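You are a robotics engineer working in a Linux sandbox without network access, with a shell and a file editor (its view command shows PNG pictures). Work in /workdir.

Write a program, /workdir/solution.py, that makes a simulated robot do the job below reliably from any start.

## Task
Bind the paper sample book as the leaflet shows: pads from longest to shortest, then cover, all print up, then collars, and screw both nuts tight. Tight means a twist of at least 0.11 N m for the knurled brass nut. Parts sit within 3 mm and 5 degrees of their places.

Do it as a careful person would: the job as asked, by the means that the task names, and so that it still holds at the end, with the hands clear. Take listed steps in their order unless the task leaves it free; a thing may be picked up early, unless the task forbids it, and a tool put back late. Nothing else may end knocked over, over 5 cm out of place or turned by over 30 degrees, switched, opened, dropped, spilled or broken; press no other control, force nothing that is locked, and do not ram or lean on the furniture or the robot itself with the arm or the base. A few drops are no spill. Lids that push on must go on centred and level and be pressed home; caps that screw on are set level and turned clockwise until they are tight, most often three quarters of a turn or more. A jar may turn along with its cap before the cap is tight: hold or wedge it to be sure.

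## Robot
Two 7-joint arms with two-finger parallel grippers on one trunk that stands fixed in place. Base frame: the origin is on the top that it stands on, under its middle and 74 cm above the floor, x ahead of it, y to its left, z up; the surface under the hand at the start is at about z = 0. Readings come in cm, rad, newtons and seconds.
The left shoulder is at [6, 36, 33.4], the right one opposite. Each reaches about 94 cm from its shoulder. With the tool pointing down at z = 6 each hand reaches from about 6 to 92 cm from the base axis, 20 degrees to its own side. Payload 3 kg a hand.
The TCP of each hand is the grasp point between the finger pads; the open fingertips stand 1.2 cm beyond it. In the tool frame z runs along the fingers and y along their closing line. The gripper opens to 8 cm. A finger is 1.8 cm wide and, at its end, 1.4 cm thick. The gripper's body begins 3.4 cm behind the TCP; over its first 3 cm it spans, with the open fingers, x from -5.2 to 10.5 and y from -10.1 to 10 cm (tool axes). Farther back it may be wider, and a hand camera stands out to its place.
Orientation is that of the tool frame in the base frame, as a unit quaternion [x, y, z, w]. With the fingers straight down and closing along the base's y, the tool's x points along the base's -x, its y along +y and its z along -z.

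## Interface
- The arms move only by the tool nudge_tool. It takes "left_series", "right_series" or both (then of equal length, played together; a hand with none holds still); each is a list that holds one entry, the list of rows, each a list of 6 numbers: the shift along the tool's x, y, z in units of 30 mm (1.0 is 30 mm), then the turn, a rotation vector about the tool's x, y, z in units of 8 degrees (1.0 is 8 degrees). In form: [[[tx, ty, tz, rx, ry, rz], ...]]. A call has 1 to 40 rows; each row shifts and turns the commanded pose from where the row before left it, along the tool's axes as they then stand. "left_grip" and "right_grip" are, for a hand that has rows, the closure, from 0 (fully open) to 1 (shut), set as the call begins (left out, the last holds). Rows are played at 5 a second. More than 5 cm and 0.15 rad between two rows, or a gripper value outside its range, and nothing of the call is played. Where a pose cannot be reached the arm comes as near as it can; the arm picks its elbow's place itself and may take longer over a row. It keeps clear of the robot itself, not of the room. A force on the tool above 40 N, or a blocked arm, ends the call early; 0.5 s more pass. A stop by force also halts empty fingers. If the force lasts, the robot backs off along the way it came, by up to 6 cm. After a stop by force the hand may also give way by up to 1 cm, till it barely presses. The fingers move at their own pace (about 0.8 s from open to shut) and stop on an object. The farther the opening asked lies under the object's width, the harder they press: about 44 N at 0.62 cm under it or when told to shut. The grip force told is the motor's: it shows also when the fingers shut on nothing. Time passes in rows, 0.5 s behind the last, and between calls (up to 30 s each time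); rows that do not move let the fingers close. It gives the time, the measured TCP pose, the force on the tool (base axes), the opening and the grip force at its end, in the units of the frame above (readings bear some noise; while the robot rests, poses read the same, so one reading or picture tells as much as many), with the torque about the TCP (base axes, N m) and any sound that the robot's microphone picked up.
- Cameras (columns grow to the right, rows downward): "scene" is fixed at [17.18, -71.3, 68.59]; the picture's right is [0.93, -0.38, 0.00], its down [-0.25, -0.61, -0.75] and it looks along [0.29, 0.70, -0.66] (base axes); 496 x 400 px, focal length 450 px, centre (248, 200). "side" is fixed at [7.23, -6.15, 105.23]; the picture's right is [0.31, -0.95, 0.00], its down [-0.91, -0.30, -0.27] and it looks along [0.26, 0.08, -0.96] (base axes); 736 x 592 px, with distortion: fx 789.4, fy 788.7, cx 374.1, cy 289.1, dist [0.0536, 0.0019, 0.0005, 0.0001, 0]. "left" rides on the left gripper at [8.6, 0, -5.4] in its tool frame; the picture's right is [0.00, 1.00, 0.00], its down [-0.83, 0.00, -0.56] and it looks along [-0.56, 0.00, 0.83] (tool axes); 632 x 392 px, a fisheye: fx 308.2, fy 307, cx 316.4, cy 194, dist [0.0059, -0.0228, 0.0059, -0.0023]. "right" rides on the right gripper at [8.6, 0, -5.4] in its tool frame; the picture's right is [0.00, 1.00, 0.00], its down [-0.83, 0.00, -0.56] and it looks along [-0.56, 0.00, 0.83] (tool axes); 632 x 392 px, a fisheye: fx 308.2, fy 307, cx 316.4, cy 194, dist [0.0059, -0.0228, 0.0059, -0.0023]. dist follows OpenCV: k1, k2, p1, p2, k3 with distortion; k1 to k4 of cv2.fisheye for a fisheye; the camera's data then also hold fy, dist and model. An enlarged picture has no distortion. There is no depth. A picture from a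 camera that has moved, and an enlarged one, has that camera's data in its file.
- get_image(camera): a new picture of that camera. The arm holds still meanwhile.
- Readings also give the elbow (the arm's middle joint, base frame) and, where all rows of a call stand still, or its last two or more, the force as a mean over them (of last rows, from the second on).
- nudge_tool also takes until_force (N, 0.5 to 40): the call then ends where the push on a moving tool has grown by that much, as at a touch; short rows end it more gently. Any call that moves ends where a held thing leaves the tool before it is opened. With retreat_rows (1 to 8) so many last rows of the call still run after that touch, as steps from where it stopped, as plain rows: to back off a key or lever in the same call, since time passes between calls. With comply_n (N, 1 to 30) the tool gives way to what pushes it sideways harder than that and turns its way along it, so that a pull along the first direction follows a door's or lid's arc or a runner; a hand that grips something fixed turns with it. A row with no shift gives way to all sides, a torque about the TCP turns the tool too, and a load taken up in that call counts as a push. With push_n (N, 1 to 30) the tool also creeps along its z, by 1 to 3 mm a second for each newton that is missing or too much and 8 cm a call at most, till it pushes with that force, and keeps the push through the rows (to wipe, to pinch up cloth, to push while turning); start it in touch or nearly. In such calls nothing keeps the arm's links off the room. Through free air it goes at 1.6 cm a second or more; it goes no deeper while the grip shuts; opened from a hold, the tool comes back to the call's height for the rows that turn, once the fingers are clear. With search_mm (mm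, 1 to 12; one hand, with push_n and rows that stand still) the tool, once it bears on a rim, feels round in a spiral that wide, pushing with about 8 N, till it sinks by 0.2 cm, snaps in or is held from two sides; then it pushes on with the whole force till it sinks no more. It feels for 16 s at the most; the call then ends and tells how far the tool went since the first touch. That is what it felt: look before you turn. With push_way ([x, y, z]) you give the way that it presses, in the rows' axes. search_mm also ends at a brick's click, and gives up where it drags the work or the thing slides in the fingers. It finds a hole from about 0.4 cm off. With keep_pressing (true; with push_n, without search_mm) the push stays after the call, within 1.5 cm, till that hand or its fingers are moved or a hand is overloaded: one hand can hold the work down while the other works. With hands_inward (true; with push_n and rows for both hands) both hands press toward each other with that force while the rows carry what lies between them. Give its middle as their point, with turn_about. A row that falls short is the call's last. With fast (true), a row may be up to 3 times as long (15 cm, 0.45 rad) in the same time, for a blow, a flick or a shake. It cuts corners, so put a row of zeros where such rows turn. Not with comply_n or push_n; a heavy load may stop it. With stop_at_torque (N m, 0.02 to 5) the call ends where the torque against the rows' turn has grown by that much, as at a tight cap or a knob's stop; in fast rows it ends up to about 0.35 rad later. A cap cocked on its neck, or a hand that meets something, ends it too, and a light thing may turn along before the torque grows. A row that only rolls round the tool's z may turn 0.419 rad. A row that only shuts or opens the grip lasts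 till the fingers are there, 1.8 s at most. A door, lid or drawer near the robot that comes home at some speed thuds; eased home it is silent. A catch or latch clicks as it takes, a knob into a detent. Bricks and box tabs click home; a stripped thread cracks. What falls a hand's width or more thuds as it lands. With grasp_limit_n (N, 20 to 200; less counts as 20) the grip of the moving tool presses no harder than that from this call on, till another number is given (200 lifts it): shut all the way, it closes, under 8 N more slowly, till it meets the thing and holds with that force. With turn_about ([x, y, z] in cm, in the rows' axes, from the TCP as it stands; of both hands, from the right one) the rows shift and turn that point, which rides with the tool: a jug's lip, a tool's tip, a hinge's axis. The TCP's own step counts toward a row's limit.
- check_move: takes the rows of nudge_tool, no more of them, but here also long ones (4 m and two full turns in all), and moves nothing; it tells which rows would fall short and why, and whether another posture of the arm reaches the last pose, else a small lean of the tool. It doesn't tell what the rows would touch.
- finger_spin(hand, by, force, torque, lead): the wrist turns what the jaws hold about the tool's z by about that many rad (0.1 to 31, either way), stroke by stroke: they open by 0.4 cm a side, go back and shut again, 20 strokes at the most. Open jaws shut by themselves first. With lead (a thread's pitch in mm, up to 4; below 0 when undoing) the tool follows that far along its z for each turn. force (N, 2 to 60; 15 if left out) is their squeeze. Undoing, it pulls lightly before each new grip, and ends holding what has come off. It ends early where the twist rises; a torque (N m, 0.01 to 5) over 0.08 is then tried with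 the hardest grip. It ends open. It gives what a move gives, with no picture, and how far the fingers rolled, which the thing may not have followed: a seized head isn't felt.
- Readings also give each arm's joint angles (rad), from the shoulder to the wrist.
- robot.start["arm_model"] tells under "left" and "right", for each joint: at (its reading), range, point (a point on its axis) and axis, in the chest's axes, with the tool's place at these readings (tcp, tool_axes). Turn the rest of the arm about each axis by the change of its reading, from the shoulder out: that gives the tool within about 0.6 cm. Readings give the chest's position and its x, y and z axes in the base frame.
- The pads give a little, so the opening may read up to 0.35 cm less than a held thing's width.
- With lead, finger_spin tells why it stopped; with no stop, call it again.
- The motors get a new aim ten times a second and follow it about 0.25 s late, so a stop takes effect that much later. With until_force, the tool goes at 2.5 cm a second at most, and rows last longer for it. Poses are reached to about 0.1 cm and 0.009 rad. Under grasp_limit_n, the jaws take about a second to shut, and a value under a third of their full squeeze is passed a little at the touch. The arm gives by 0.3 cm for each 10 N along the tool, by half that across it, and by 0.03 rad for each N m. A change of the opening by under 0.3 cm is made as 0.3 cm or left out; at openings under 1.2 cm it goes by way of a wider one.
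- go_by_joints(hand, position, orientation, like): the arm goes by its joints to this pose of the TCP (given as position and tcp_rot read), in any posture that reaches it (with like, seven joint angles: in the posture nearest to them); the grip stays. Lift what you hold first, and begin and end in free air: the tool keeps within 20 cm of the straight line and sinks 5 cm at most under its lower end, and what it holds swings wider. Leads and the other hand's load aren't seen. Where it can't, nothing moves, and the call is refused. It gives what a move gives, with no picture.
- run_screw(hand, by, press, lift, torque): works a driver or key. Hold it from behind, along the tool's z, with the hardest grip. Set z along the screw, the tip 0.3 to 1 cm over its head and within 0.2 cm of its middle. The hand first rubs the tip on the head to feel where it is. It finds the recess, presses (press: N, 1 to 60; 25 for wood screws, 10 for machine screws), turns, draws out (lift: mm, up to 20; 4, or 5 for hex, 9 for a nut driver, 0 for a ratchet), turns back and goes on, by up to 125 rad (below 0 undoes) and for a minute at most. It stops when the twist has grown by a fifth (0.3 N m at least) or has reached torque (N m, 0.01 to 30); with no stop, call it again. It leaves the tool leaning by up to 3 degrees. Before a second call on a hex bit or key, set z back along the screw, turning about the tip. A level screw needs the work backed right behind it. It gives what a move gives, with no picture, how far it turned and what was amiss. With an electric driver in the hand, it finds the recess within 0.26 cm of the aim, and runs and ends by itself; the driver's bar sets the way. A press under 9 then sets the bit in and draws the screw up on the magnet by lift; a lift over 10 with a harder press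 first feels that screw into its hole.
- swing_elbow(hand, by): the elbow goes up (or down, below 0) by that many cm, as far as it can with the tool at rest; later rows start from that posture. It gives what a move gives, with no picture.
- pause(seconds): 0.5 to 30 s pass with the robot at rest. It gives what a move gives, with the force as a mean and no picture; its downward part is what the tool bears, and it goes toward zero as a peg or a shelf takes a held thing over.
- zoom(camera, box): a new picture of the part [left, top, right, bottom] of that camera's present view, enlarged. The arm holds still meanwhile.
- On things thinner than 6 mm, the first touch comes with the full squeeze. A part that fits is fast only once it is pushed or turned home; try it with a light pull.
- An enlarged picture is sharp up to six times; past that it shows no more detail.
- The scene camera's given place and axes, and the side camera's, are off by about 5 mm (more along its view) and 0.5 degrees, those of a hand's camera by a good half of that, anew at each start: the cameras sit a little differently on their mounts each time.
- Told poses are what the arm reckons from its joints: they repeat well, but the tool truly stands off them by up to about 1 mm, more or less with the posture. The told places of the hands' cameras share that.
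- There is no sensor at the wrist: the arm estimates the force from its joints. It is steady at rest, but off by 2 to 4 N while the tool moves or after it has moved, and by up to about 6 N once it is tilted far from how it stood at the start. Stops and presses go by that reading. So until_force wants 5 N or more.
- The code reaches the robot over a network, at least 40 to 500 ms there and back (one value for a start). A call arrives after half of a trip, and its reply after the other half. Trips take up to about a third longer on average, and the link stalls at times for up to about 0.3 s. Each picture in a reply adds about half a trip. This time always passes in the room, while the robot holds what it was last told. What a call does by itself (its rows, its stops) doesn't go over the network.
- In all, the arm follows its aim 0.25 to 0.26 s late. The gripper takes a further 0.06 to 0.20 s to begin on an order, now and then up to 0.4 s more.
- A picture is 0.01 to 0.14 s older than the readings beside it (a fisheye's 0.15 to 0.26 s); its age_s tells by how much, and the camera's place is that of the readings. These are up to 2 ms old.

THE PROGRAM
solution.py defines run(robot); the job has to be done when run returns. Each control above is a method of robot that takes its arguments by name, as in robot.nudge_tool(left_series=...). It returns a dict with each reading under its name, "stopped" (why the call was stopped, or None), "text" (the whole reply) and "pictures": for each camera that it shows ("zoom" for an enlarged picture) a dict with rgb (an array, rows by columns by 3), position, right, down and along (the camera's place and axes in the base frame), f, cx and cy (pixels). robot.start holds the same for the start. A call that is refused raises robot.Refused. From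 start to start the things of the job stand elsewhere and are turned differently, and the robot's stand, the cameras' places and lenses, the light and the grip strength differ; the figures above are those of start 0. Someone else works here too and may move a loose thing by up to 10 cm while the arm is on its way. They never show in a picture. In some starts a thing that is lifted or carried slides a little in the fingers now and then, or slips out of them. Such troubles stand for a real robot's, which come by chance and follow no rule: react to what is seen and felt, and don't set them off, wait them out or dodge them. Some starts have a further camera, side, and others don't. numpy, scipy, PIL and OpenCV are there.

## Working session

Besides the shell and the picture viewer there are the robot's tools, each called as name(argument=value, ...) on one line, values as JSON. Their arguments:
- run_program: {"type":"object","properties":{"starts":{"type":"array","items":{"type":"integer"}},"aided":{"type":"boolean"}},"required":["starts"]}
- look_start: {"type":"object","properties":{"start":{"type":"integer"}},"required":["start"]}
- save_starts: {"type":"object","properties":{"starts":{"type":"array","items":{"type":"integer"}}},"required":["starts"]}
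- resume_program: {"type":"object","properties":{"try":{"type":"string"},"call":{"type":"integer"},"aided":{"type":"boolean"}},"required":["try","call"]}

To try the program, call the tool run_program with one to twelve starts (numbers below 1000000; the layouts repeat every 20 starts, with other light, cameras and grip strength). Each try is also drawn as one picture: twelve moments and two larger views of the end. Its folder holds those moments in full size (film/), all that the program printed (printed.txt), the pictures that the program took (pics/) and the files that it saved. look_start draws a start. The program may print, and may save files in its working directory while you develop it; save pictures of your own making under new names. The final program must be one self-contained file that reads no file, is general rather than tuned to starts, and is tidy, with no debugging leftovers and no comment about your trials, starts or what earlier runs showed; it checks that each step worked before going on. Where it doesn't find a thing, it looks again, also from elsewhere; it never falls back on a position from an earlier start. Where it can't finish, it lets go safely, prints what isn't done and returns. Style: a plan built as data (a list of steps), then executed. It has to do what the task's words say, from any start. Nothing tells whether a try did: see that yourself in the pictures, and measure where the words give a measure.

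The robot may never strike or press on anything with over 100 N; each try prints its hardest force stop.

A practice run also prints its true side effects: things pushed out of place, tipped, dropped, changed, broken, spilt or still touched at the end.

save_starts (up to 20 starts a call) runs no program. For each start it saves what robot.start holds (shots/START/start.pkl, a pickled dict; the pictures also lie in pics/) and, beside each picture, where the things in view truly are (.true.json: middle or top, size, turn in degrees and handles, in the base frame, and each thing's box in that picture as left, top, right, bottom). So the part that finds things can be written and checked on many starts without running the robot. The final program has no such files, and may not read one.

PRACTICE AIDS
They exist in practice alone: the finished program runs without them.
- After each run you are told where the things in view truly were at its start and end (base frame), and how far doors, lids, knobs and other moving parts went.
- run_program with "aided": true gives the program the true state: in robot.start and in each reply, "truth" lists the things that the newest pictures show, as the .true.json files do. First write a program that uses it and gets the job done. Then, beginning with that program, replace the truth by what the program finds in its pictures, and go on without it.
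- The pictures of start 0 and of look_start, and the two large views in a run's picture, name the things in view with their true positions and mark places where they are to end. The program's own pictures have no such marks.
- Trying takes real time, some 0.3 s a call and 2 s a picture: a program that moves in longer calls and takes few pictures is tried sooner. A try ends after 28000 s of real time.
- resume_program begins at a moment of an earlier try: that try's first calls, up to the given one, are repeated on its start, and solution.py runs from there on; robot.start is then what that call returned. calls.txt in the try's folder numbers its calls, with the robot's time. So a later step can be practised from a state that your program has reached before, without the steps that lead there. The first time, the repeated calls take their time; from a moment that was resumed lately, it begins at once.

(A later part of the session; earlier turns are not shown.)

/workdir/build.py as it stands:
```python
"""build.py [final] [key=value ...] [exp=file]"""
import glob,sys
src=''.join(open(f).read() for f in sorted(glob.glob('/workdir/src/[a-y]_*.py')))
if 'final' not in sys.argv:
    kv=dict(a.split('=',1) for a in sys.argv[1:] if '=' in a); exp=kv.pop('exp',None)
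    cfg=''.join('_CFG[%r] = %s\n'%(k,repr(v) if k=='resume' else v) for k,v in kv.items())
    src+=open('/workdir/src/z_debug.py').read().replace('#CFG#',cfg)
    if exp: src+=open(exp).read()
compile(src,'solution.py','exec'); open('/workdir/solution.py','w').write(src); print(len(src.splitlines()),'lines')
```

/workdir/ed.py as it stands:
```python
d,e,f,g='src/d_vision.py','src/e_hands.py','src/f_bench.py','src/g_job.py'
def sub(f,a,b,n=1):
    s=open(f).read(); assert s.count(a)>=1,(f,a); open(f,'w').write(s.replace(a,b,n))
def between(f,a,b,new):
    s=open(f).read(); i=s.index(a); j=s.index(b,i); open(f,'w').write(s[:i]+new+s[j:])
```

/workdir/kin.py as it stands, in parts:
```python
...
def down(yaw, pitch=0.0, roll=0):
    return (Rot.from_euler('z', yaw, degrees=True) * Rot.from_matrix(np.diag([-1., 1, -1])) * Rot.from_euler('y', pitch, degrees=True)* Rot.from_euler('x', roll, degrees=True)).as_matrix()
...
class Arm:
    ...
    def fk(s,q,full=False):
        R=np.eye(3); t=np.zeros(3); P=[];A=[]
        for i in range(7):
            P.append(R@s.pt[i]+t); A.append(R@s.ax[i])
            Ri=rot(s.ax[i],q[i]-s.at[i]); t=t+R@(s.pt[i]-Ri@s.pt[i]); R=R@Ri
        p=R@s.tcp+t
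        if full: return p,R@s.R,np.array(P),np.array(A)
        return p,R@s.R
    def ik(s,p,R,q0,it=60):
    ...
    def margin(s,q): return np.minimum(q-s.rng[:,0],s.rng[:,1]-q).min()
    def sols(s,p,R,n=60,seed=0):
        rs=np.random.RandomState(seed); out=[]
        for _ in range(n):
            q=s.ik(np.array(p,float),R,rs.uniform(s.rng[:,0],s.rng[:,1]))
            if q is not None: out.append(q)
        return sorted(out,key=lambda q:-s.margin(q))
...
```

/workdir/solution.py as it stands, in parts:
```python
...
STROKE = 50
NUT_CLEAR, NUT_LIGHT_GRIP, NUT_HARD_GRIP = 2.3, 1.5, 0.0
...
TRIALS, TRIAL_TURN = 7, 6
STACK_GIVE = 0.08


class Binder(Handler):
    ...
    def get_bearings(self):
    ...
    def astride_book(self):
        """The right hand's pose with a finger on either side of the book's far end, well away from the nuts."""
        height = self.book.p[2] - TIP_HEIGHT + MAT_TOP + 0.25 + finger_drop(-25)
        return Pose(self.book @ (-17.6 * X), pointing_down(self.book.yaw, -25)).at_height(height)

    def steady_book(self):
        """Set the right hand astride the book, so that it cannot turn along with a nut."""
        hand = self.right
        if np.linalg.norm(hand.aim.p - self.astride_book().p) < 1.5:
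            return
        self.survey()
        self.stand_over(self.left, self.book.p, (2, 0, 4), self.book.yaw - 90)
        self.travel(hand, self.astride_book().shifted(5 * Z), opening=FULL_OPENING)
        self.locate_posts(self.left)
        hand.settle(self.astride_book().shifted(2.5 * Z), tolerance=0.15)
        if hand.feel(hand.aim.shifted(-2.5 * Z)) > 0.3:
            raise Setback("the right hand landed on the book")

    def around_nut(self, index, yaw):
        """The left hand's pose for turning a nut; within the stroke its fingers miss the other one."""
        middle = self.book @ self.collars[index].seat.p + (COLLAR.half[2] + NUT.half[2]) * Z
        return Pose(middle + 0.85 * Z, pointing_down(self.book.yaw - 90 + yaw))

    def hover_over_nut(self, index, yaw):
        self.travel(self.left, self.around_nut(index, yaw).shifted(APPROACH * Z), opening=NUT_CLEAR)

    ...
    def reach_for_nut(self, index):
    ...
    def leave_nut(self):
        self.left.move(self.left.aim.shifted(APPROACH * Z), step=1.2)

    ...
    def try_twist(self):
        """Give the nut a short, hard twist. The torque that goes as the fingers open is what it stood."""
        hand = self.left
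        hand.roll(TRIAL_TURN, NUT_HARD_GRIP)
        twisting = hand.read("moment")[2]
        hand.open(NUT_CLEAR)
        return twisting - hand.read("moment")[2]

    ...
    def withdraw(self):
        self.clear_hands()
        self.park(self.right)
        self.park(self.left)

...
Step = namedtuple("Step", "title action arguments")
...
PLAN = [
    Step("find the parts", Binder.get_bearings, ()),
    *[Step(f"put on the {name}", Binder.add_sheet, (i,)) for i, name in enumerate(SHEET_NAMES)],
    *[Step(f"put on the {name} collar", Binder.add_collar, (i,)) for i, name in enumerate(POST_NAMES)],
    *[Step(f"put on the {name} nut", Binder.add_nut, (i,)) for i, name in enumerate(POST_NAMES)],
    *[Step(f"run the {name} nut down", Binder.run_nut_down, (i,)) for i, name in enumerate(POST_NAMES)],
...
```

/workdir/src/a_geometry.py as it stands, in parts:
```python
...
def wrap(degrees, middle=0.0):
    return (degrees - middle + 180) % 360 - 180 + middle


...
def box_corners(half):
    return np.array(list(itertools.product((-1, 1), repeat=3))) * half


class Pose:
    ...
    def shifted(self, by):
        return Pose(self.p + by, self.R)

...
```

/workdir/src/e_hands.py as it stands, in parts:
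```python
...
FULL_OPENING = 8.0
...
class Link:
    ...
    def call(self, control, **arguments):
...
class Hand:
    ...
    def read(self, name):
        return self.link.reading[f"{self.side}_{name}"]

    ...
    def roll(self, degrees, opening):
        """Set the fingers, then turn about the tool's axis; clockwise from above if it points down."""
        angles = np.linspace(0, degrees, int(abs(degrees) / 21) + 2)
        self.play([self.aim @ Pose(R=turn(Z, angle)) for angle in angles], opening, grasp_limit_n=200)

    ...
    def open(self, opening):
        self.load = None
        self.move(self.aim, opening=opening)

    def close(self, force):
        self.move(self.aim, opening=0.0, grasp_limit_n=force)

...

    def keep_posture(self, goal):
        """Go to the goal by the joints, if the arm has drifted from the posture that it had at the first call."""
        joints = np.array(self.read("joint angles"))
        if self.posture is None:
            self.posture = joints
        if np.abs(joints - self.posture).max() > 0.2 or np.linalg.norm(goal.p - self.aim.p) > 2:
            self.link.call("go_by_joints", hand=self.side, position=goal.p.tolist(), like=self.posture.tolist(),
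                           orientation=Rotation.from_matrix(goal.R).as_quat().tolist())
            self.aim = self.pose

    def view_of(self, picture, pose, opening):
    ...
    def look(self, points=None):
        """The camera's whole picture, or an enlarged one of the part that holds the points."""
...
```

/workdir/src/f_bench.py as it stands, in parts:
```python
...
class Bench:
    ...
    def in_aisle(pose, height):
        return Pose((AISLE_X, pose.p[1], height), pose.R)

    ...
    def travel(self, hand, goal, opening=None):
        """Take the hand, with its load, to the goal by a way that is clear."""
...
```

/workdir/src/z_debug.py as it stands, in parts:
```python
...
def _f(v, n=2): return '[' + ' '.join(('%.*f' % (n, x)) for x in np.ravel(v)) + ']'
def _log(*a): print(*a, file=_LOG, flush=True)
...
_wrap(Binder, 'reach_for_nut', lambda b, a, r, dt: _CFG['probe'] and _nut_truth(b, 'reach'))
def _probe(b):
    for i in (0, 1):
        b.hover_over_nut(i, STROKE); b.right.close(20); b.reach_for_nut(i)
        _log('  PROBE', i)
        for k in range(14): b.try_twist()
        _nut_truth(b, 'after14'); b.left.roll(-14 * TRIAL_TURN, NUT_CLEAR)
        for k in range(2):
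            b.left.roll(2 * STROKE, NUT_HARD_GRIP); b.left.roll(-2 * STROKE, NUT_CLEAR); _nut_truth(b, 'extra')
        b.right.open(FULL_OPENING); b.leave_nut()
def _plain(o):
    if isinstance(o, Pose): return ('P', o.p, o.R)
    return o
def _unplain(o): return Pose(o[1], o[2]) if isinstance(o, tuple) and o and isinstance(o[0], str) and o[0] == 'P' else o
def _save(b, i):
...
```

```bash
cd /workdir; cat > t70.py <<'E'
from kin import *
np.set_printoptions(precision=2,suppress=True,linewidth=200)
A=Arm('right')
def sig(q):
    p,R,P,Ax=A.fk(q,True); J=np.vstack([np.cross(Ax,p-P).T/30,Ax.T]); return np.linalg.svd(J)[1][-1]
for y in (-12,-2):
  for z in (2.1,12):
    so=A.sols([29.2,y,z],down(89,-25),n=250)
    print('y',y,'z',z,len(so))
    so=sorted([q for q in so if q[4]>0],key=lambda q:q[0])
    for q in so[::max(1,len(so)//14)]: print('    ',q,'m%.2f s%.3f'%(A.margin(q),sig(q)),A.fk(q,True)[2][3],A.fk(q,True)[2][4])
E
python3 t70.py
```

```text
y -12 z 2.1 90
     [-2.86 -0.36 -2.64  2.65  2.27  0.2  -3.09] m0.00 s0.169 [ 22.09 -27.29  60.46] [ 28.73 -12.77  24.58]
     [-1.29 -0.48  2.24  2.76  2.09  0.66 -2.55] m0.27 s0.337 [  6.92 -15.92  59.15] [ 24.24 -14.04  23.95]
     [-1.03 -0.68  2.05  2.79  2.11  0.86 -2.42] m0.24 s0.362 [  0.65 -12.71  55.67] [ 23.31 -14.67  23.65]
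     [-0.68 -1.27  1.97  2.86  2.28  1.36 -2.08] m0.17 s0.412 [-13.37 -10.49  39.79] [ 21.43 -16.72  22.68]
     [-0.6  -1.44  2.    2.88  2.36  1.5  -1.97] m0.15 s0.388 [-16.04 -11.9   34.15] [ 21.   -17.49  22.32]
     [-0.53 -1.57  2.03  2.9   2.44  1.59 -1.89] m0.14 s0.372 [-17.49 -13.57  29.89] [ 20.72 -18.13  22.02]
     [-0.49 -1.64  2.06  2.91  2.49  1.65 -1.83] m0.08 s0.362 [-18.17 -14.92  27.19] [ 20.56 -18.58  21.81]
     [-0.43  0.79  1.01  2.93  0.5  -0.51 -1.66] m0.06 s0.301 [ 32.07 -40.3   52.6 ] [ 20.29 -19.86  21.21]
     [-0.31  0.67  0.83  2.96  0.15 -0.48 -1.33] m0.08 s0.313 [ 30.61 -37.51  54.82] [ 20.46 -22.47  19.99]
     [ 0.13  0.4   0.62  2.63  2.35  0.15 -3.22] m0.41 s0.165 [ 23.7  -28.83  59.9 ] [ 29.83 -12.8   24.58]
     [ 0.58  0.31  0.24  2.68  2.19  0.28 -2.94] m0.36 s0.195 [ 19.45 -24.94  61.04] [ 27.4  -12.9   24.51]
     [ 2.1   0.67 -1.08  2.79  2.11  0.85 -2.42] m0.24 s0.361 [  0.85 -12.8   55.8 ] [ 23.34 -14.65  23.66]
     [ 2.51  1.37 -1.16  2.87  2.33  1.45 -2.02] m0.16 s0.398 [-15.05 -11.21  36.46] [ 21.16 -17.16  22.47]
     [ 2.65  1.63 -1.08  2.91  2.48  1.64 -1.84] m0.09 s0.364 [-18.08 -14.71  27.59] [ 20.59 -18.51  21.84]
     [ 2.71 -0.79 -2.13  2.93  0.51 -0.52 -1.68] m0.06 s0.298 [ 32.16 -40.46  52.45] [ 20.31 -19.72  21.27]
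y -12 z 12 111
     [-2.86  0.16 -2.51  2.91  1.58  0.35 -2.15] m0.00 s0.191 [  6.08 -30.94  65.67] [ 21.77 -16.22  32.81]
     [-2.71  0.15 -2.67  2.91  1.57  0.32 -2.15] m0.12 s0.182 [  6.79 -31.5   65.74] [ 21.77 -16.22  32.81]
     [-1.57  0.17  2.46  2.92  1.49  0.16 -2.14] m0.12 s0.111 [ 11.23 -35.11  65.63] [ 21.69 -16.33  32.76]
     [-0.49 -1.19  1.55  2.96  1.9   1.35 -1.97] m0.08 s0.383 [-15.93 -14.95  45.36] [ 21.   -17.48  32.22]
     [-0.48 -1.49  1.62  2.98  2.02  1.62 -1.88] m0.06 s0.348 [-18.21 -14.17  35.48] [ 20.69 -18.19  31.89]
     [-0.45 -1.71  1.69  3.    2.13  1.8  -1.79] m0.02 s0.315 [-18.45 -14.98  28.18] [ 20.48 -18.88  31.57]
     [-0.45 -1.73  1.7   3.    2.15  1.82 -1.78] m0.00 s0.311 [-18.41 -15.14  27.44] [ 20.46 -18.96  31.53]
     [-0.24 -0.32  1.16  2.92  1.64  0.53 -2.14] m0.12 s0.210 [  1.06 -27.03  64.42] [ 21.71 -16.31  32.77]
     [ 0.2  -0.17  0.7   2.91  1.59  0.36 -2.15] m0.12 s0.196 [  5.67 -30.61  65.61] [ 21.77 -16.23  32.81]
     [ 0.39 -0.15  0.52  2.91  1.57  0.33 -2.15] m0.12 s0.185 [  6.6  -31.35  65.73] [ 21.77 -16.22  32.81]
     [ 1.38 -0.15 -0.49  2.91  1.51  0.2  -2.15] m0.12 s0.127 [ 10.28 -34.33  65.74] [ 21.73 -16.28  32.78]
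     [ 2.33 -0.76 -1.47  2.81  1.67 -0.44 -2.56] m0.13 s0.120 [ 26.43 -45.7   56.97] [ 24.3  -14.01  33.87]
     [ 2.69  1.7  -1.46  3.    2.13  1.79 -1.79] m0.03 s0.316 [-18.47 -14.92  28.52] [ 20.49 -18.84  31.58]
     [ 2.7   0.67 -1.74  2.93  1.74  0.87 -2.09] m0.11 s0.281 [ -7.29 -20.74  59.04] [ 21.47 -16.66  32.61]
     [ 2.85  0.37 -1.92  2.92  1.66  0.59 -2.13] m0.02 s0.212 [ -0.32 -25.96  63.83] [ 21.68 -16.35  32.75]
y -2 z 2.1 96
     [-2.75 -0.52 -2.59  2.38  2.53  0.03 -3.24] m0.12 s0.189 [ 24.41 -23.64  57.39] [30.03 -2.82 24.57]
     [-2.41 -0.43 -2.86  2.46  2.23  0.15 -2.8 ] m0.00 s0.166 [ 19.52 -20.68  58.88] [26.23 -3.17 24.37]
     [-1.17 -0.59  2.29  2.57  2.07  0.62 -2.27] m0.47 s0.336 [  3.04 -13.15  56.55] [22.41 -5.47 23.27]
     [-0.94 -0.78  2.11  2.6   2.09  0.81 -2.15] m0.44 s0.392 [ -3.05 -11.42  52.91] [21.75 -6.25 22.9 ]
     [-0.71 -1.13  1.97  2.64  2.18  1.11 -1.96] m0.40 s0.472 [-11.63 -10.63  43.99] [20.94 -7.6  22.27]
     [-0.56 -1.47  1.94  2.68  2.31  1.39 -1.77] m0.25 s0.471 [-16.83 -12.64  33.45] [20.44 -9.04 21.59]
     [-0.54 -1.53  1.95  2.68  2.33  1.43 -1.73] m0.20 s0.463 [-17.33 -13.21  31.7 ] [20.38 -9.29 21.47]
     [-0.45 -1.73  1.97  2.71  2.44  1.56 -1.61] m0.00 s0.432 [-18.39 -15.83  25.3 ] [ 20.25 -10.28  21.01]
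     [-0.11  0.86  1.04  2.69  0.78 -0.53 -1.7 ] m0.05 s0.265 [ 33.28 -31.95  50.9 ] [20.33 -9.57 21.34]
     [-0.05  0.77  0.94  2.73  0.59 -0.47 -1.48] m0.10 s0.310 [ 31.66 -30.5   52.84] [ 20.26 -11.3   20.53]
     [ 0.06  0.67  0.79  2.76  0.28 -0.43 -1.17] m0.14 s0.363 [ 29.79 -28.76  54.58] [ 20.88 -13.71  19.42]
     [ 0.44  0.5   0.52  2.39  2.45  0.05 -3.14] m0.41 s0.175 [ 23.57 -23.1   57.72] [29.12 -2.76 24.59]
     [ 1.45  0.42 -0.38  2.53  2.09  0.38 -2.47] m0.51 s0.246 [ 11.44 -16.54  59.06] [23.7  -4.39 23.79]
     [ 2.36  1.01 -1.14  2.63  2.15  1.01 -2.02] m0.41 s0.446 [ -9.04 -10.57  47.33] [21.18 -7.13 22.49]
     [ 2.58  1.48 -1.2   2.68  2.31  1.39 -1.77] m0.25 s0.471 [-16.85 -12.66  33.4 ] [20.44 -9.05 21.58]
     [ 2.69  1.73 -1.17  2.71  2.44  1.57 -1.61] m0.00 s0.432 [-18.39 -15.85  25.27] [ 20.25 -10.29  21.01]
y -2 z 12 124
     [-2.86 -0.08 -2.33  2.69  1.54  0.14 -1.99] m0.00 s0.133 [ 12.17 -28.03  64.47] [21.05 -7.38 32.27]
     [-2.33 -0.06 -2.86  2.69  1.56  0.18 -1.99] m0.00 s0.145 [ 11.05 -27.44  64.51] [21.06 -7.36 32.28]
     [-0.66 -0.3   1.75  2.7   1.66  0.46 -1.97] m0.34 s0.185 [  2.51 -23.05  63.19] [20.98 -7.52 32.2 ]
     [-0.5  -1.09  1.63  2.74  1.9   1.17 -1.8 ] m0.30 s0.468 [-14.83 -15.16  47.5 ] [20.51 -8.75 31.62]
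     [-0.49  0.33  1.41  2.86  0.39 -0.13 -1.1 ] m0.17 s0.174 [ 20.05 -34.27  62.84] [ 21.14 -14.23  29.08]
     [-0.46 -1.6   1.65  2.78  2.09  1.6  -1.64] m0.13 s0.426 [-18.71 -14.69  31.94] [ 20.27 -10.04  31.02]
     [-0.44 -1.73  1.67  2.79  2.16  1.7  -1.59] m0.00 s0.403 [-18.6  -15.3   27.66] [ 20.24 -10.48  30.82]
     [-0.38  0.82  1.49  2.6   1.57 -0.56 -2.35] m0.02 s0.150 [ 31.02 -37.21  54.37] [22.88 -5.03 33.38]
     [-0.23  0.2   1.31  2.7   1.44  0.02 -1.95] m0.33 s0.099 [ 15.84 -30.08  63.98] [20.91 -7.66 32.14]
     [ 0.3   0.08  0.79  2.69  1.54  0.14 -1.99] m0.34 s0.133 [ 12.12 -28.01  64.47] [21.05 -7.38 32.27]
     [ 1.35  0.06 -0.26  2.69  1.57  0.2  -1.99] m0.35 s0.153 [ 10.23 -27.    64.51] [21.06 -7.36 32.28]
     [ 2.45  0.26 -1.36  2.7   1.65  0.42 -1.97] m0.34 s0.174 [  3.7  -23.65  63.55] [21.   -7.48 32.22]
     [ 2.64 -0.33 -1.77  2.87  0.24 -0.14 -0.98] m0.16 s0.169 [ 20.11 -34.44  62.82] [ 21.67 -15.08  28.69]
     [ 2.7   1.73 -1.47  2.79  2.16  1.7  -1.59] m0.00 s0.403 [-18.6  -15.3   27.67] [ 20.24 -10.48  30.82]
     [ 2.71 -0.34 -1.69  2.8   0.9  -0.12 -1.51] m0.15 s0.186 [ 19.72 -33.29  62.92] [ 20.25 -11.06  30.55]
```

```bash
cd /workdir; grep -il crack runs/*/log.txt runs/*/printed.txt | head; cat > t71.py <<'E'
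from kin import *
np.set_printoptions(precision=2,suppress=True,linewidth=200)
A=Arm('right')
def sig(q):
    p,R,P,Ax=A.fk(q,True); J=np.vstack([np.cross(Ax,p-P).T/30,Ax.T]); return np.linalg.svd(J)[1][-1]
for like in ([-0.5,-0.5,1.5,2.6,1.6,0.7,-1.8],[1.5,0.5,-0.8,2.6,1.6,0.6,-1.8]):
  for y in (-14,-7,0):
    p0=np.array([40,y-6,25.]); R=down(89,-25)
    q=A.ik(p0,R,like); print('y',y,'stage',q,'m%.2f s%.3f'%(A.margin(q),sig(q)),A.fk(q,True)[2][3])
    for p1 in (np.array([29.2,y,7.]),np.array([29.2,y,2.1])):
        for t in np.linspace(0,1,20):
            q=A.ik(p0+(p1-p0)*t,R,q)
        p0=p1; print('        ',q,'m%.2f s%.3f'%(A.margin(q),sig(q)),A.fk(q,True)[2][3])
E
python3 t71.py; grep -h "r keep_posture\|r travel<return_to<park" runs/047_start*/log.txt | sed -E 's/ F\[[^]]*\] M\[[^]]*\]//' | cut -c1-200 | head -14
```

```text
y -14 stage [-0.41 -0.59  0.71  2.76  1.    1.01 -1.95] m0.27 s0.491 [ -3.16 -26.16  63.17]
         [-0.28  0.17  1.07  2.81  1.95  0.17 -2.71] m0.23 s0.105 [ 16.82 -31.54  63.89]
         [ 0.05  0.39  0.64  2.67  2.32  0.16 -3.23] m0.37 s0.162 [ 23.72 -30.11  60.2 ]
y -7 stage [-0.38 -0.55  0.88  2.69  1.09  0.94 -1.84] m0.34 s0.459 [ -2.8  -25.61  63.09]
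         [ 0.04  0.3   0.9   2.62  2.11  0.04 -2.78] m0.41 s0.103 [ 20.   -28.95  62.06]
         [ 0.36  0.43  0.52  2.53  2.37  0.12 -3.11] m0.49 s0.167 [ 22.88 -25.27  59.22]
y 0 stage [-0.4  -0.47  1.04  2.59  1.11  0.85 -1.71] m0.44 s0.400 [ -1.06 -25.27  63.43]
         [-0.1   0.61  1.14  2.69  0.93 -0.34 -1.65] m0.23 s0.207 [ 27.67 -30.65  57.25]
         [-0.04  0.84  1.02  2.64  0.8  -0.5  -1.68] m0.07 s0.257 [ 32.77 -30.    51.12]
y -14 stage [ 0.85 -0.55 -0.58  2.84  0.21  0.63 -1.39] m0.20 s0.385 [  2.49 -46.85  64.01]
         [ 2.39 -0.62 -1.77  3.01  0.74 -0.34 -1.79] m0.02 s0.209 [ 25.84 -43.45  58.25]
         [ 2.59 -0.85 -2.07  2.94  0.63 -0.54 -1.86] m0.04 s0.271 [ 32.24 -43.74  51.24]
y -7 stage [ 1.07 -0.44 -0.6   2.78  0.26  0.53 -1.27] m0.26 s0.337 [  6.54 -44.74  64.87]
         [ 2.7  -0.77 -1.81  2.81  1.07 -0.47 -1.96] m0.11 s0.182 [ 30.54 -38.81  54.78]
  #4 r travel<return_to<park t4.7 r2 [44.98 -48.02 45.01] y0 p0 o8.01/0    [-0.07 -0.49 -0.18 2.25 -0.09 1.38 -0.22]
  #193 r travel<return_to<park t260.4 r313 [44.93 -47.78 45.14] y-0 p-0 o6.93/0    [0.57 -0.65 -0.66 2.23 -0.39 1.46 0.07]
  #194 r keep_posture<return_to<park t262.3 r314 [45.00 -47.98 44.96] y0 p0 o6.93/0    [-0.07 -0.49 -0.18 2.25 -0.09 1.38 -0.22]
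  #891 r travel<return_to<park t1211.7 r2470 [44.92 -48.03 45.04] y-0 p0 o7.98/0    [-1.15 -0.64 0.65 2.23 0.37 1.46 -0.65]
  #892 r keep_posture<return_to<park t1214.3 r2472 [45.03 -48.02 44.98] y-0 p-0 o7.98/0    [-0.07 -0.49 -0.18 2.25 -0.09 1.37 -0.22]
  #3 r travel<return_to<park t5.4 r2 [44.90 -48.02 45.04] y-0 p0 o8.00/0    [0.08 -0.51 -0.30 2.25 -0.15 1.39 -0.16]
  #800 r travel<return_to<park t1191.2 r2412 [44.91 -47.99 45.00] y-0 p0 o7.98/0    [-0.33 -0.48 0.02 2.25 0.01 1.38 -0.31]
  #801 r keep_posture<return_to<park t1192.8 r2413 [45.05 -48.01 45.00] y-0 p-0 o7.98/0    [0.06 -0.51 -0.29 2.25 -0.14 1.38 -0.17]
  #4 r travel<return_to<park t4.4 r2 [44.97 -48.03 44.99] y0 p-0 o8.00/0    [-0.11 -0.49 -0.15 2.25 -0.07 1.37 -0.23]
  #197 r travel<return_to<park t297.8 r333 [45.17 -47.85 45.02] y0 p0 o6.94/0    [0.55 -0.63 -0.65 2.23 -0.37 1.45 0.04]
  #198 r keep_posture<return_to<park t300.0 r334 [45.01 -47.99 45.03] y0 p-0 o6.94/0    [-0.11 -0.49 -0.15 2.25 -0.07 1.37 -0.23]
  #914 r travel<return_to<park t1389.8 r2699 [44.98 -48.12 45.02] y-0 p0 o7.98/0    [-1.19 -0.66 0.68 2.23 0.39 1.46 -0.67]
  #915 r keep_posture<return_to<park t1392.5 r2701 [45.04 -48.02 44.94] y-0 p-0 o7.98/0    [-0.11 -0.49 -0.15 2.25 -0.07 1.37 -0.23]
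  #3 r travel<return_to<park t4.6 r2 [44.93 -48.08 44.96] y0 p0 o8.00/0    [0.09 -0.51 -0.31 2.25 -0.15 1.38 -0.16]Traceback (most recent call last):
  File "/workdir/t71.py", line 12, in <module>
    q=A.ik(p0+(p1-p0)*t,R,q)
  File "/workdir/kin.py", line 26, in ik
    pp,RR,P,A=s.fk(q,True)
              ~~~~^^^^^^^^
  File "/workdir/kin.py", line 19, in fk
    Ri=rot(s.ax[i],q[i]-s.at[i]); t=t+R@(s.pt[i]-Ri@s.pt[i]); R=R@Ri
                   ~^^^
IndexError: too many indices for array: array is 0-dimensional, but 1 were indexed
```

```bash
cd /workdir; cat > t71.py <<'E'
from kin import *
np.set_printoptions(precision=2,suppress=True,linewidth=200)
A=Arm('right')
def sig(q):
    p,R,P,Ax=A.fk(q,True); J=np.vstack([np.cross(Ax,p-P).T/30,Ax.T]); return np.linalg.svd(J)[1][-1]
def show(t,q): print(t,q,'m%.2f s%.3f'%(A.margin(q),sig(q)),A.fk(q,True)[2][3])
def go(q,p0,p1,R):
    for t in np.linspace(0,1,20): q=A.ik(p0+(p1-p0)*t,R,q)
    return q
R=down(89,-25)
for y in (-14,-7,0):
    p=np.array([29.2,y,2.1]); q=A.ik(p,R,[-1.03,-0.68,2.05,2.79,2.11,0.86,-2.42]); show('end',q)
    show('   back',go(q,p,np.array([36,y-4,22.]),R))
for like in ([-0.4,-0.9,1.3,2.7,1.5,1.2,-1.8],[-0.4,-0.75,1.3,2.7,1.5,1.0,-1.8]):
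  for y in (-17,-12,-7,-2,3):
    for x in (27,32):
      p0=np.array([36,y-4,22.]); q=A.ik(p0,R,like); show('y%d stage'%y,q)
      q=go(q,p0,np.array([x,y,7.]),R); q=go(q,np.array([x,y,7.]),np.array([x,y,2.1]),R); show('           ',q)
E
python3 t71.py
```

```text
end [-1.05 -0.68  2.03  2.83  2.11  0.89 -2.46] m0.21 s0.351 [  1.08 -12.65  55.7 ]
   back [-0.5  -0.79  0.95  2.86  1.25  1.12 -2.02] m0.18 s0.425 [ -7.54 -20.85  58.97]
end [-1.01 -0.69  2.1   2.7   2.11  0.8  -2.3 ] m0.34 s0.377 [ -0.44 -12.44  55.09]
   back [-0.38 -0.66  1.03  2.78  1.28  0.96 -1.87] m0.26 s0.420 [ -6.3  -23.45  60.94]
end [-1.01 -0.73  2.17  2.55  2.07  0.73 -2.14] m0.49 s0.372 [ -1.36 -11.59  53.82]
   back [-0.37 -0.52  1.16  2.66  1.27  0.81 -1.73] m0.38 s0.380 [ -3.37 -24.25  62.4 ]
y-17 stage [-0.6  -0.86  0.95  2.88  1.25  1.21 -2.1 ] m0.16 s0.423 [ -7.29 -18.65  57.67]
            [-0.95 -0.72  1.98  2.93  2.17  0.97 -2.49] m0.11 s0.321 [ -1.31 -12.61  55.  ]
y-17 stage [-0.6  -0.86  0.95  2.88  1.25  1.21 -2.1 ] m0.16 s0.423 [ -7.29 -18.65  57.67]
            [-1.2  -0.7   2.02  2.81  2.03  0.94 -2.53] m0.22 s0.359 [  4.48 -11.82  55.31]
y-12 stage [-0.57 -0.88  1.06  2.83  1.34  1.21 -2.01] m0.20 s0.434 [ -8.55 -18.15  56.57]
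            [-0.81 -0.84  1.99  2.86  2.2   1.   -2.29] m0.18 s0.373 [ -6.22 -12.15  52.08]
y-12 stage [-0.57 -0.88  1.06  2.83  1.34  1.21 -2.01] m0.20 s0.434 [ -8.55 -18.15  56.57]
            [-1.04 -0.82  2.    2.75  2.08  0.99 -2.36] m0.28 s0.404 [ -0.53 -10.18  52.31]
y-7 stage [-0.56 -0.89  1.16  2.76  1.41  1.19 -1.92] m0.27 s0.452 [ -9.18 -17.65  55.75]
            [-0.74 -0.92  2.    2.77  2.2   1.   -2.14] m0.27 s0.412 [ -9.15 -12.11  49.73]
y-7 stage [-0.56 -0.89  1.16  2.76  1.41  1.19 -1.92] m0.27 s0.452 [ -9.18 -17.65  55.75]
            [-0.94 -0.92  2.    2.67  2.1   1.01 -2.2 ] m0.37 s0.436 [-3.9  -9.55 49.81]
y-2 stage [-0.56 -0.89  1.26  2.68  1.46  1.17 -1.83] m0.36 s0.472 [ -9.26 -17.02  55.17]
            [-0.71 -0.99  2.01  2.66  2.18  0.98 -2.  ] m0.38 s0.433 [-10.62 -11.91  47.9 ]
y-2 stage [-0.56 -0.89  1.26  2.68  1.46  1.17 -1.83] m0.36 s0.472 [ -9.26 -17.02  55.17]
            [-0.9  -0.99  2.01  2.57  2.09  1.   -2.06] m0.46 s0.452 [-5.86 -9.21 47.84]
y3 stage [-0.59 -0.89  1.36  2.58  1.5   1.13 -1.74] m0.46 s0.493 [ -8.87 -16.24  54.74]
            [-0.71 -1.03  2.02  2.54  2.14  0.95 -1.89] m0.49 s0.441 [-11.05 -11.41  46.49]
y3 stage [-0.59 -0.89  1.36  2.58  1.5   1.13 -1.74] m0.46 s0.493 [ -8.87 -16.24  54.74]
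            [-0.88 -1.04  2.02  2.46  2.07  0.98 -1.94] m0.57 s0.456 [-6.73 -8.82 46.29]
y-17 stage [-0.48 -0.75  0.85  2.89  1.17  1.09 -2.06] m0.15 s0.426 [ -6.76 -22.29  60.16]
            [-1.09 -0.56  2.04  2.91  2.14  0.83 -2.59] m0.13 s0.303 [  3.26 -14.82  58.12]
y-17 stage [-0.48 -0.75  0.85  2.89  1.17  1.09 -2.06] m0.15 s0.426 [ -6.76 -22.29  60.16]
            [-1.34 -0.56  2.11  2.8   2.    0.8  -2.6 ] m0.24 s0.341 [  8.17 -14.64  58.02]
y-12 stage [-0.47 -0.77  0.98  2.84  1.27  1.08 -1.98] m0.20 s0.426 [ -7.53 -21.52  59.36]
            [-0.92 -0.7   2.03  2.84  2.17  0.87 -2.38] m0.20 s0.352 [ -2.17 -13.19  55.31]
y-12 stage [-0.47 -0.77  0.98  2.84  1.27  1.08 -1.98] m0.20 s0.426 [ -7.53 -21.52  59.36]
            [-1.16 -0.68  2.08  2.74  2.04  0.86 -2.43] m0.30 s0.376 [  3.4  -12.14  55.56]
y-7 stage [-0.47 -0.76  1.1   2.77  1.34  1.06 -1.89] m0.27 s0.430 [ -7.74 -20.75  58.8 ]
            [-0.83 -0.79  2.04  2.75  2.17  0.89 -2.21] m0.29 s0.389 [ -5.65 -12.52  52.89]
y-7 stage [-0.47 -0.76  1.1   2.77  1.34  1.06 -1.89] m0.27 s0.430 [ -7.74 -20.75  58.8 ]
            [-1.04 -0.78  2.06  2.66  2.06  0.89 -2.27] m0.38 s0.405 [ -0.46 -10.68  53.  ]
y-2 stage [-0.5  -0.75  1.22  2.68  1.39  1.03 -1.81] m0.35 s0.434 [ -7.44 -19.9   58.44]
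            [-0.79 -0.87  2.05  2.65  2.15  0.88 -2.07] m0.39 s0.407 [ -7.5  -12.01  50.98]
y-2 stage [-0.5  -0.75  1.22  2.68  1.39  1.03 -1.81] m0.35 s0.434 [ -7.44 -19.9   58.44]
            [-0.98 -0.86  2.07  2.56  2.06  0.89 -2.13] m0.48 s0.420 [-2.81 -9.86 50.9 ]
y3 stage [-0.54 -0.73  1.34  2.58  1.42  0.99 -1.73] m0.45 s0.436 [ -6.69 -18.94  58.2 ]
            [-0.79 -0.92  2.07  2.53  2.11  0.85 -1.95] m0.51 s0.411 [ -8.17 -11.36  49.5 ]
y3 stage [-0.54 -0.73  1.34  2.58  1.42  0.99 -1.73] m0.45 s0.436 [ -6.69 -18.94  58.2 ]
            [-0.96 -0.92  2.09  2.45  2.04  0.88 -2.  ] m0.59 s0.423 [-3.94 -9.22 49.24]
```

```bash
cd /workdir; python3 - <<'E'
from ed import *
sub(e,'''    def keep_posture(self, goal):
        """Go to the goal by the joints, if the arm has drifted from the posture that it had at the first call."""
        joints = np.array(self.read("joint angles"))
        if self.posture is None:
            self.posture = joints
        if np.abs(joints - self.posture).max() > 0.2 or np.linalg.norm(goal.p - self.aim.p) > 2:
            self.link.call("go_by_joints", hand=self.side, position=goal.p.tolist(), like=self.posture.tolist(),
                           orientation=Rotation.from_matrix(goal.R).as_quat().tolist())
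            self.aim = self.pose
''','''    def go_by_joints(self, goal, posture):
        self.link.call("go_by_joints", hand=self.side, position=goal.p.tolist(), like=list(posture),
                       orientation=Rotation.from_matrix(goal.R).as_quat().tolist())
        self.aim = self.pose

    def keep_posture(self, goal):
        """Go to the goal by the joints, if the arm has drifted from the posture that it had at the first call."""
        joints = np.array(self.read("joint angles"))
        if self.posture is None:
            self.posture = joints
        if np.abs(joints - self.posture).max() > 0.2 or np.linalg.norm(goal.p - self.aim.p) > 2:
            self.go_by_joints(goal, self.posture.tolist())
''')
sub(g,'''        self.travel(hand, self.astride_book().shifted(5 * Z), opening=FULL_OPENING)
''','''        hand.go_by_joints(self.in_aisle(self.astride_book(), 22).shifted(-4 * Y), ELBOW_IN)
        self.travel(hand, self.astride_book().shifted(5 * Z), opening=FULL_OPENING)
''')
sub(g,'''STACK_GIVE = 0.08
''','''STACK_GIVE = 0.08
ELBOW_IN = (-0.5, -0.7, 1.15, 2.75, 1.35, 1.0, -1.85)  # keeps the right wrist bent on its way down to the book
''')
z='src/z_debug.py'
between(z,'def _probe(b):','def _plain(o)','''def _probe(b):
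    def yaw(i):
        b.left.look(b.book @ box_corners((1.5, 3, 1)))
        T = [t for t in _S.get('truth') or [] if 'nut' in t['name']]
        T = [t for t in T if np.linalg.norm((b.book @ b.nuts[i].seat.p - t['centre'])[:2]) < 1.5]
        return T[0]['yaw'] if T else np.nan
    for i in (0, 1):
        b.hover_over_nut(i, STROKE); b.right.close(20); y0 = yaw(i); b.reach_for_nut(i); out = []
        for k in range(16):
            t = b.try_twist(); y = yaw(i); out.append('%.2f/%.0f' % (t, wrap(y0 - y))); y0 = y if y == y else y0
        _log('  PROBE', i, ' '.join(out)); b.left.roll(-16 * TRIAL_TURN, NUT_CLEAR)
        b.right.open(FULL_OPENING); b.leave_nut()
''')
E
cat > exp/stage.py <<'E'


def _stage(b):
    b.get_bearings()
    for k in range(2):
        b.steady_book()
        for i in (0, 1):
            b.hover_over_nut(i, STROKE); b.travel(b.left, b.around_nut(i, STROKE).shifted(1.9 * Z))
            b.left.roll(2 * STROKE, NUT_CLEAR); b.left.roll(-2 * STROKE, NUT_CLEAR)
        _log('  JOINTS', _f(b.right.read('joint angles')), _f(b.right.read('elbow'), 0), _f(b.left.read('elbow'), 0))
        b.withdraw()
PLAN[:] = [Step('stage', _stage, ())]
E
python3 build.py exp=exp/stage.py pics=False
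```

```text
2105 lines
```

run_program(starts=[206,205,200,46], aided=true)

```text
start 206: the program ran to its end; ended at 236 s after 133 calls; force stops 0; side effects: none; picture: runs/051_start206/film.png
truly, at the start (base frame, cm): back board with posts middle [29.5, 7.0, 3.9], turned -90.0 degrees; purple paper pad middle [31.4, 34.1, 1.9], turned -89.0 degrees; blue paper pad middle [41.1, -22.7, 1.9], turned -89.0 degrees; green paper pad middle [23.9, -23.0, 1.9], turned -89.0 degrees; yellow paper pad middle [48.6, 34.5, 1.9], turned -89.0 degrees; orange paper pad middle [49.7, -22.5, 1.9], turned -89.0 degrees; red paper pad middle [22.8, 34.0, 1.9], turned -89.0 degrees; pink paper pad middle [40.0, 34.3, 1.9], turned -89.0 degrees; white paper pad middle [32.5, -22.8, 1.9], turned -89.0 degrees; front cover middle [44.0, 15.5, 1.8], turned -90.0 degrees; steel collar middle [39.2, -7.9, 0.4], turned 150.0 degrees; steel collar middle [49.5, 13.6, 0.4], turned -99.0 degrees; knurled brass nut middle [49.5, 19.5, 0.7], turned 167.0 degrees; knurled brass nut middle [38.9, 2.9, 0.7], turned 19.0 degrees; left pad board middle [35.7, 34.2, 0.8], turned -89.0 degrees; sample book leaflet middle [62.4, 6.2, 13.3], turned -89.0 degrees
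truly, at the end (base frame, cm): back board with posts middle [29.5, 7.0, 3.9], turned -90.0 degrees; purple paper pad middle [31.4, 34.1, 1.9], turned -89.0 degrees; blue paper pad middle [41.1, -22.7, 1.9], turned -89.0 degrees; green paper pad middle [23.9, -23.0, 1.9], turned -89.0 degrees; yellow paper pad middle [48.6, 34.5, 1.9], turned -89.0 degrees; orange paper pad middle [49.7, -22.5, 1.9], turned -89.0 degrees; red paper pad middle [22.8, 34.0, 1.9], turned -89.0 degrees; pink paper pad middle [40.0, 34.3, 1.9], turned -89.0 degrees; white paper pad middle [32.5, -22.8, 1.9], turned -89.0 degrees; front cover middle [44.0, 15.5, 1.8], turned -90.0 degrees; steel collar middle [39.2, -7.9, 0.4], turned 150.0 degrees; steel collar middle [49.5, 13.6, 0.4], turned -99.0 degrees; knurled brass nut middle [49.5, 19.5, 0.7], turned 167.0 degrees; knurled brass nut middle [38.9, 2.9, 0.7], turned 19.0 degrees; teal t-shirt middle [43.4, -53.0, 3.0], its own corners (two of the hem, then the upper outer ends) [[35.6, -50.9, 0.2], [42.2, -55.9, 0.5], [42.1, -61.6, 0.1], [37.8, -44.1, 0.1]], the middle of its top edge [53.2, -55.5, 0.9], 18% lying open
The book is bound and both nuts are tight.

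start 205: the program ran to its end; ended at 222 s after 117 calls; force stops 0; side effects: none; picture: runs/051_start205/film.png
truly, at the start (base frame, cm): back board with posts middle [29.8, -4.4, 3.9], turned -87.0 degrees; purple paper pad middle [32.2, 25.5, 1.9], turned -90.0 degrees; blue paper pad middle [40.8, -31.5, 1.9], turned -90.0 degrees; green paper pad middle [23.6, -31.5, 1.9], turned -90.0 degrees; yellow paper pad middle [49.4, 25.5, 1.9], turned -90.0 degrees; orange paper pad middle [49.4, -31.5, 1.9], turned -90.0 degrees; red paper pad middle [23.6, 25.5, 1.9], turned -90.0 degrees; pink paper pad middle [40.8, 25.5, 1.9], turned -90.0 degrees; white paper pad middle [32.2, -31.5, 1.9], turned -90.0 degrees; front cover middle [44.8, 6.1, 1.8], turned -93.0 degrees; steel collar middle [47.0, -9.2, 1.2], turned -62.0 degrees; steel collar middle [41.1, -5.0, 1.2], turned -103.0 degrees; knurled brass nut middle [40.8, -17.9, 0.7], turned 9.0 degrees; knurled brass nut middle [47.9, -17.6, 0.7], turned 100.0 degrees; sample book leaflet middle [62.6, -3.0, 13.3], turned -90.0 degrees; right pad board middle [36.5, -31.5, 0.8], turned -90.0 degrees
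truly, at the end (base frame, cm): back board with posts middle [29.8, -4.4, 3.9], turned -87.0 degrees; purple paper pad middle [32.2, 25.5, 1.9], turned -90.0 degrees; blue paper pad middle [40.8, -31.5, 1.9], turned -90.0 degrees; green paper pad middle [23.6, -31.5, 1.9], turned -90.0 degrees; yellow paper pad middle [49.4, 25.5, 1.9], turned -90.0 degrees; orange paper pad middle [49.4, -31.5, 1.9], turned -90.0 degrees; red paper pad middle [23.6, 25.5, 1.9], turned -90.0 degrees; pink paper pad middle [40.8, 25.5, 1.9], turned -90.0 degrees; white paper pad middle [32.2, -31.5, 1.9], turned -90.0 degrees; front cover middle [44.8, 6.1, 1.8], turned -93.0 degrees; steel collar middle [47.0, -9.2, 1.2], turned -62.0 degrees; steel collar middle [41.1, -5.0, 1.2], turned -103.0 degrees; knurled brass nut middle [40.8, -17.9, 0.7], turned 9.0 degrees; knurled brass nut middle [47.9, -17.6, 0.7], turned 100.0 degrees; teal t-shirt middle [43.4, -63.0, 3.0], its own corners (two of the hem, then the upper outer ends) [[35.6, -60.9, 0.2], [42.2, -65.9, 0.5], [42.1, -71.6, 0.1], [37.8, -54.1, 0.1]], the middle of its top edge [53.2, -65.5, 0.9], 18% lying open
The book is bound and both nuts are tight.

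start 200: the program ran to its end; ended at 192 s after 113 calls; force stops 0; side effects: none; picture: runs/051_start200/film.png
truly, at the start (base frame, cm): back board with posts middle [29.5, 2.0, 3.9], turned -90.0 degrees; purple paper pad middle [32.2, 30.5, 1.9], turned -90.0 degrees; blue paper pad middle [40.8, -26.5, 1.9], turned -90.0 degrees; green paper pad middle [23.6, -26.5, 1.9], turned -90.0 degrees; yellow paper pad middle [49.4, 30.5, 1.9], turned -90.0 degrees; orange paper pad middle [49.4, -26.5, 1.9], turned -90.0 degrees; red paper pad middle [23.6, 30.5, 1.9], turned -90.0 degrees; pink paper pad middle [40.8, 30.5, 1.9], turned -90.0 degrees; white paper pad middle [32.2, -26.5, 1.9], turned -90.0 degrees; front cover middle [45.5, 11.7, 1.8], turned -86.0 degrees; steel collar middle [46.7, -6.5, 1.2], turned -113.0 degrees; steel collar middle [39.5, -5.0, 0.4], turned 124.0 degrees; knurled brass nut middle [49.3, -2.6, 1.5], turned -127.0 degrees; knurled brass nut middle [49.9, 1.1, 1.5], turned 22.0 degrees; sample book leaflet middle [62.6, 2.0, 13.3], turned -90.0 degrees; left pad board middle [36.5, 30.5, 0.8], turned -90.0 degrees
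truly, at the end (base frame, cm): back board with posts middle [29.5, 2.0, 3.9], turned -90.0 degrees; purple paper pad middle [32.2, 30.5, 1.9], turned -90.0 degrees; blue paper pad middle [40.8, -26.5, 1.9], turned -90.0 degrees; green paper pad middle [23.6, -26.5, 1.9], turned -90.0 degrees; yellow paper pad middle [49.4, 30.5, 1.9], turned -90.0 degrees; orange paper pad middle [49.4, -26.5, 1.9], turned -90.0 degrees; red paper pad middle [23.6, 30.5, 1.9], turned -90.0 degrees; pink paper pad middle [40.8, 30.5, 1.9], turned -90.0 degrees; white paper pad middle [32.2, -26.5, 1.9], turned -90.0 degrees; front cover middle [45.5, 11.7, 1.8], turned -86.0 degrees; steel collar middle [46.7, -6.5, 1.2], turned -113.0 degrees; steel collar middle [39.5, -5.0, 0.4], turned 124.0 degrees; knurled brass nut middle [49.3, -2.6, 1.5], turned -127.0 degrees; knurled brass nut middle [49.9, 1.1, 1.5], turned 22.0 degrees; teal t-shirt middle [43.4, -58.0, 3.0], its own corners (two of the hem, then the upper outer ends) [[35.6, -55.9, 0.2], [42.2, -60.9, 0.5], [42.1, -66.6, 0.1], [37.8, -49.1, 0.1]], the middle of its top edge [53.2, -60.5, 0.9], 18% lying open
The book is bound and both nuts are tight.

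start 46: the program ran to its end; ended at 208 s after 124 calls; force stops 0; side effects: none; picture: runs/051_start46/film.png
truly, at the start (base frame, cm): back board with posts middle [29.5, 7.0, 3.9], turned -90.0 degrees; purple paper pad middle [31.4, 34.1, 1.9], turned -89.0 degrees; blue paper pad middle [41.1, -22.7, 1.9], turned -89.0 degrees; green paper pad middle [23.9, -23.0, 1.9], turned -89.0 degrees; yellow paper pad middle [48.6, 34.5, 1.9], turned -89.0 degrees; orange paper pad middle [49.7, -22.5, 1.9], turned -89.0 degrees; red paper pad middle [22.8, 34.0, 1.9], turned -89.0 degrees; pink paper pad middle [40.0, 34.3, 1.9], turned -89.0 degrees; white paper pad middle [32.5, -22.8, 1.9], turned -89.0 degrees; front cover middle [44.0, 15.5, 1.8], turned -90.0 degrees; steel collar middle [39.2, -7.9, 0.4], turned 150.0 degrees; steel collar middle [49.5, 13.6, 0.4], turned -99.0 degrees; knurled brass nut middle [49.5, 19.5, 0.7], turned 167.0 degrees; knurled brass nut middle [38.9, 2.9, 0.7], turned 19.0 degrees; sample book leaflet middle [62.4, 6.2, 13.3], turned -89.0 degrees; left pad board middle [35.7, 34.2, 0.8], turned -89.0 degrees
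truly, at the end (base frame, cm): back board with posts middle [29.5, 7.0, 3.9], turned -90.0 degrees; purple paper pad middle [31.4, 34.1, 1.9], turned -89.0 degrees; blue paper pad middle [41.1, -22.7, 1.9], turned -89.0 degrees; green paper pad middle [23.9, -23.0, 1.9], turned -89.0 degrees; yellow paper pad middle [48.6, 34.5, 1.9], turned -89.0 degrees; orange paper pad middle [49.7, -22.5, 1.9], turned -89.0 degrees; red paper pad middle [22.8, 34.0, 1.9], turned -89.0 degrees; pink paper pad middle [40.0, 34.3, 1.9], turned -89.0 degrees; white paper pad middle [32.5, -22.8, 1.9], turned -89.0 degrees; front cover middle [44.0, 15.5, 1.8], turned -90.0 degrees; steel collar middle [39.2, -7.9, 0.4], turned 150.0 degrees; steel collar middle [49.5, 13.6, 0.4], turned -99.0 degrees; knurled brass nut middle [49.5, 19.5, 0.7], turned 167.0 degrees; knurled brass nut middle [38.9, 2.9, 0.7], turned 19.0 degrees; teal t-shirt middle [43.4, -53.0, 3.0], its own corners (two of the hem, then the upper outer ends) [[35.6, -50.9, 0.2], [42.2, -55.9, 0.5], [42.1, -61.6, 0.1], [37.8, -44.1, 0.1]], the middle of its top edge [53.2, -55.5, 0.9], 18% lying open
The book is bound and both nuts are tight.
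```

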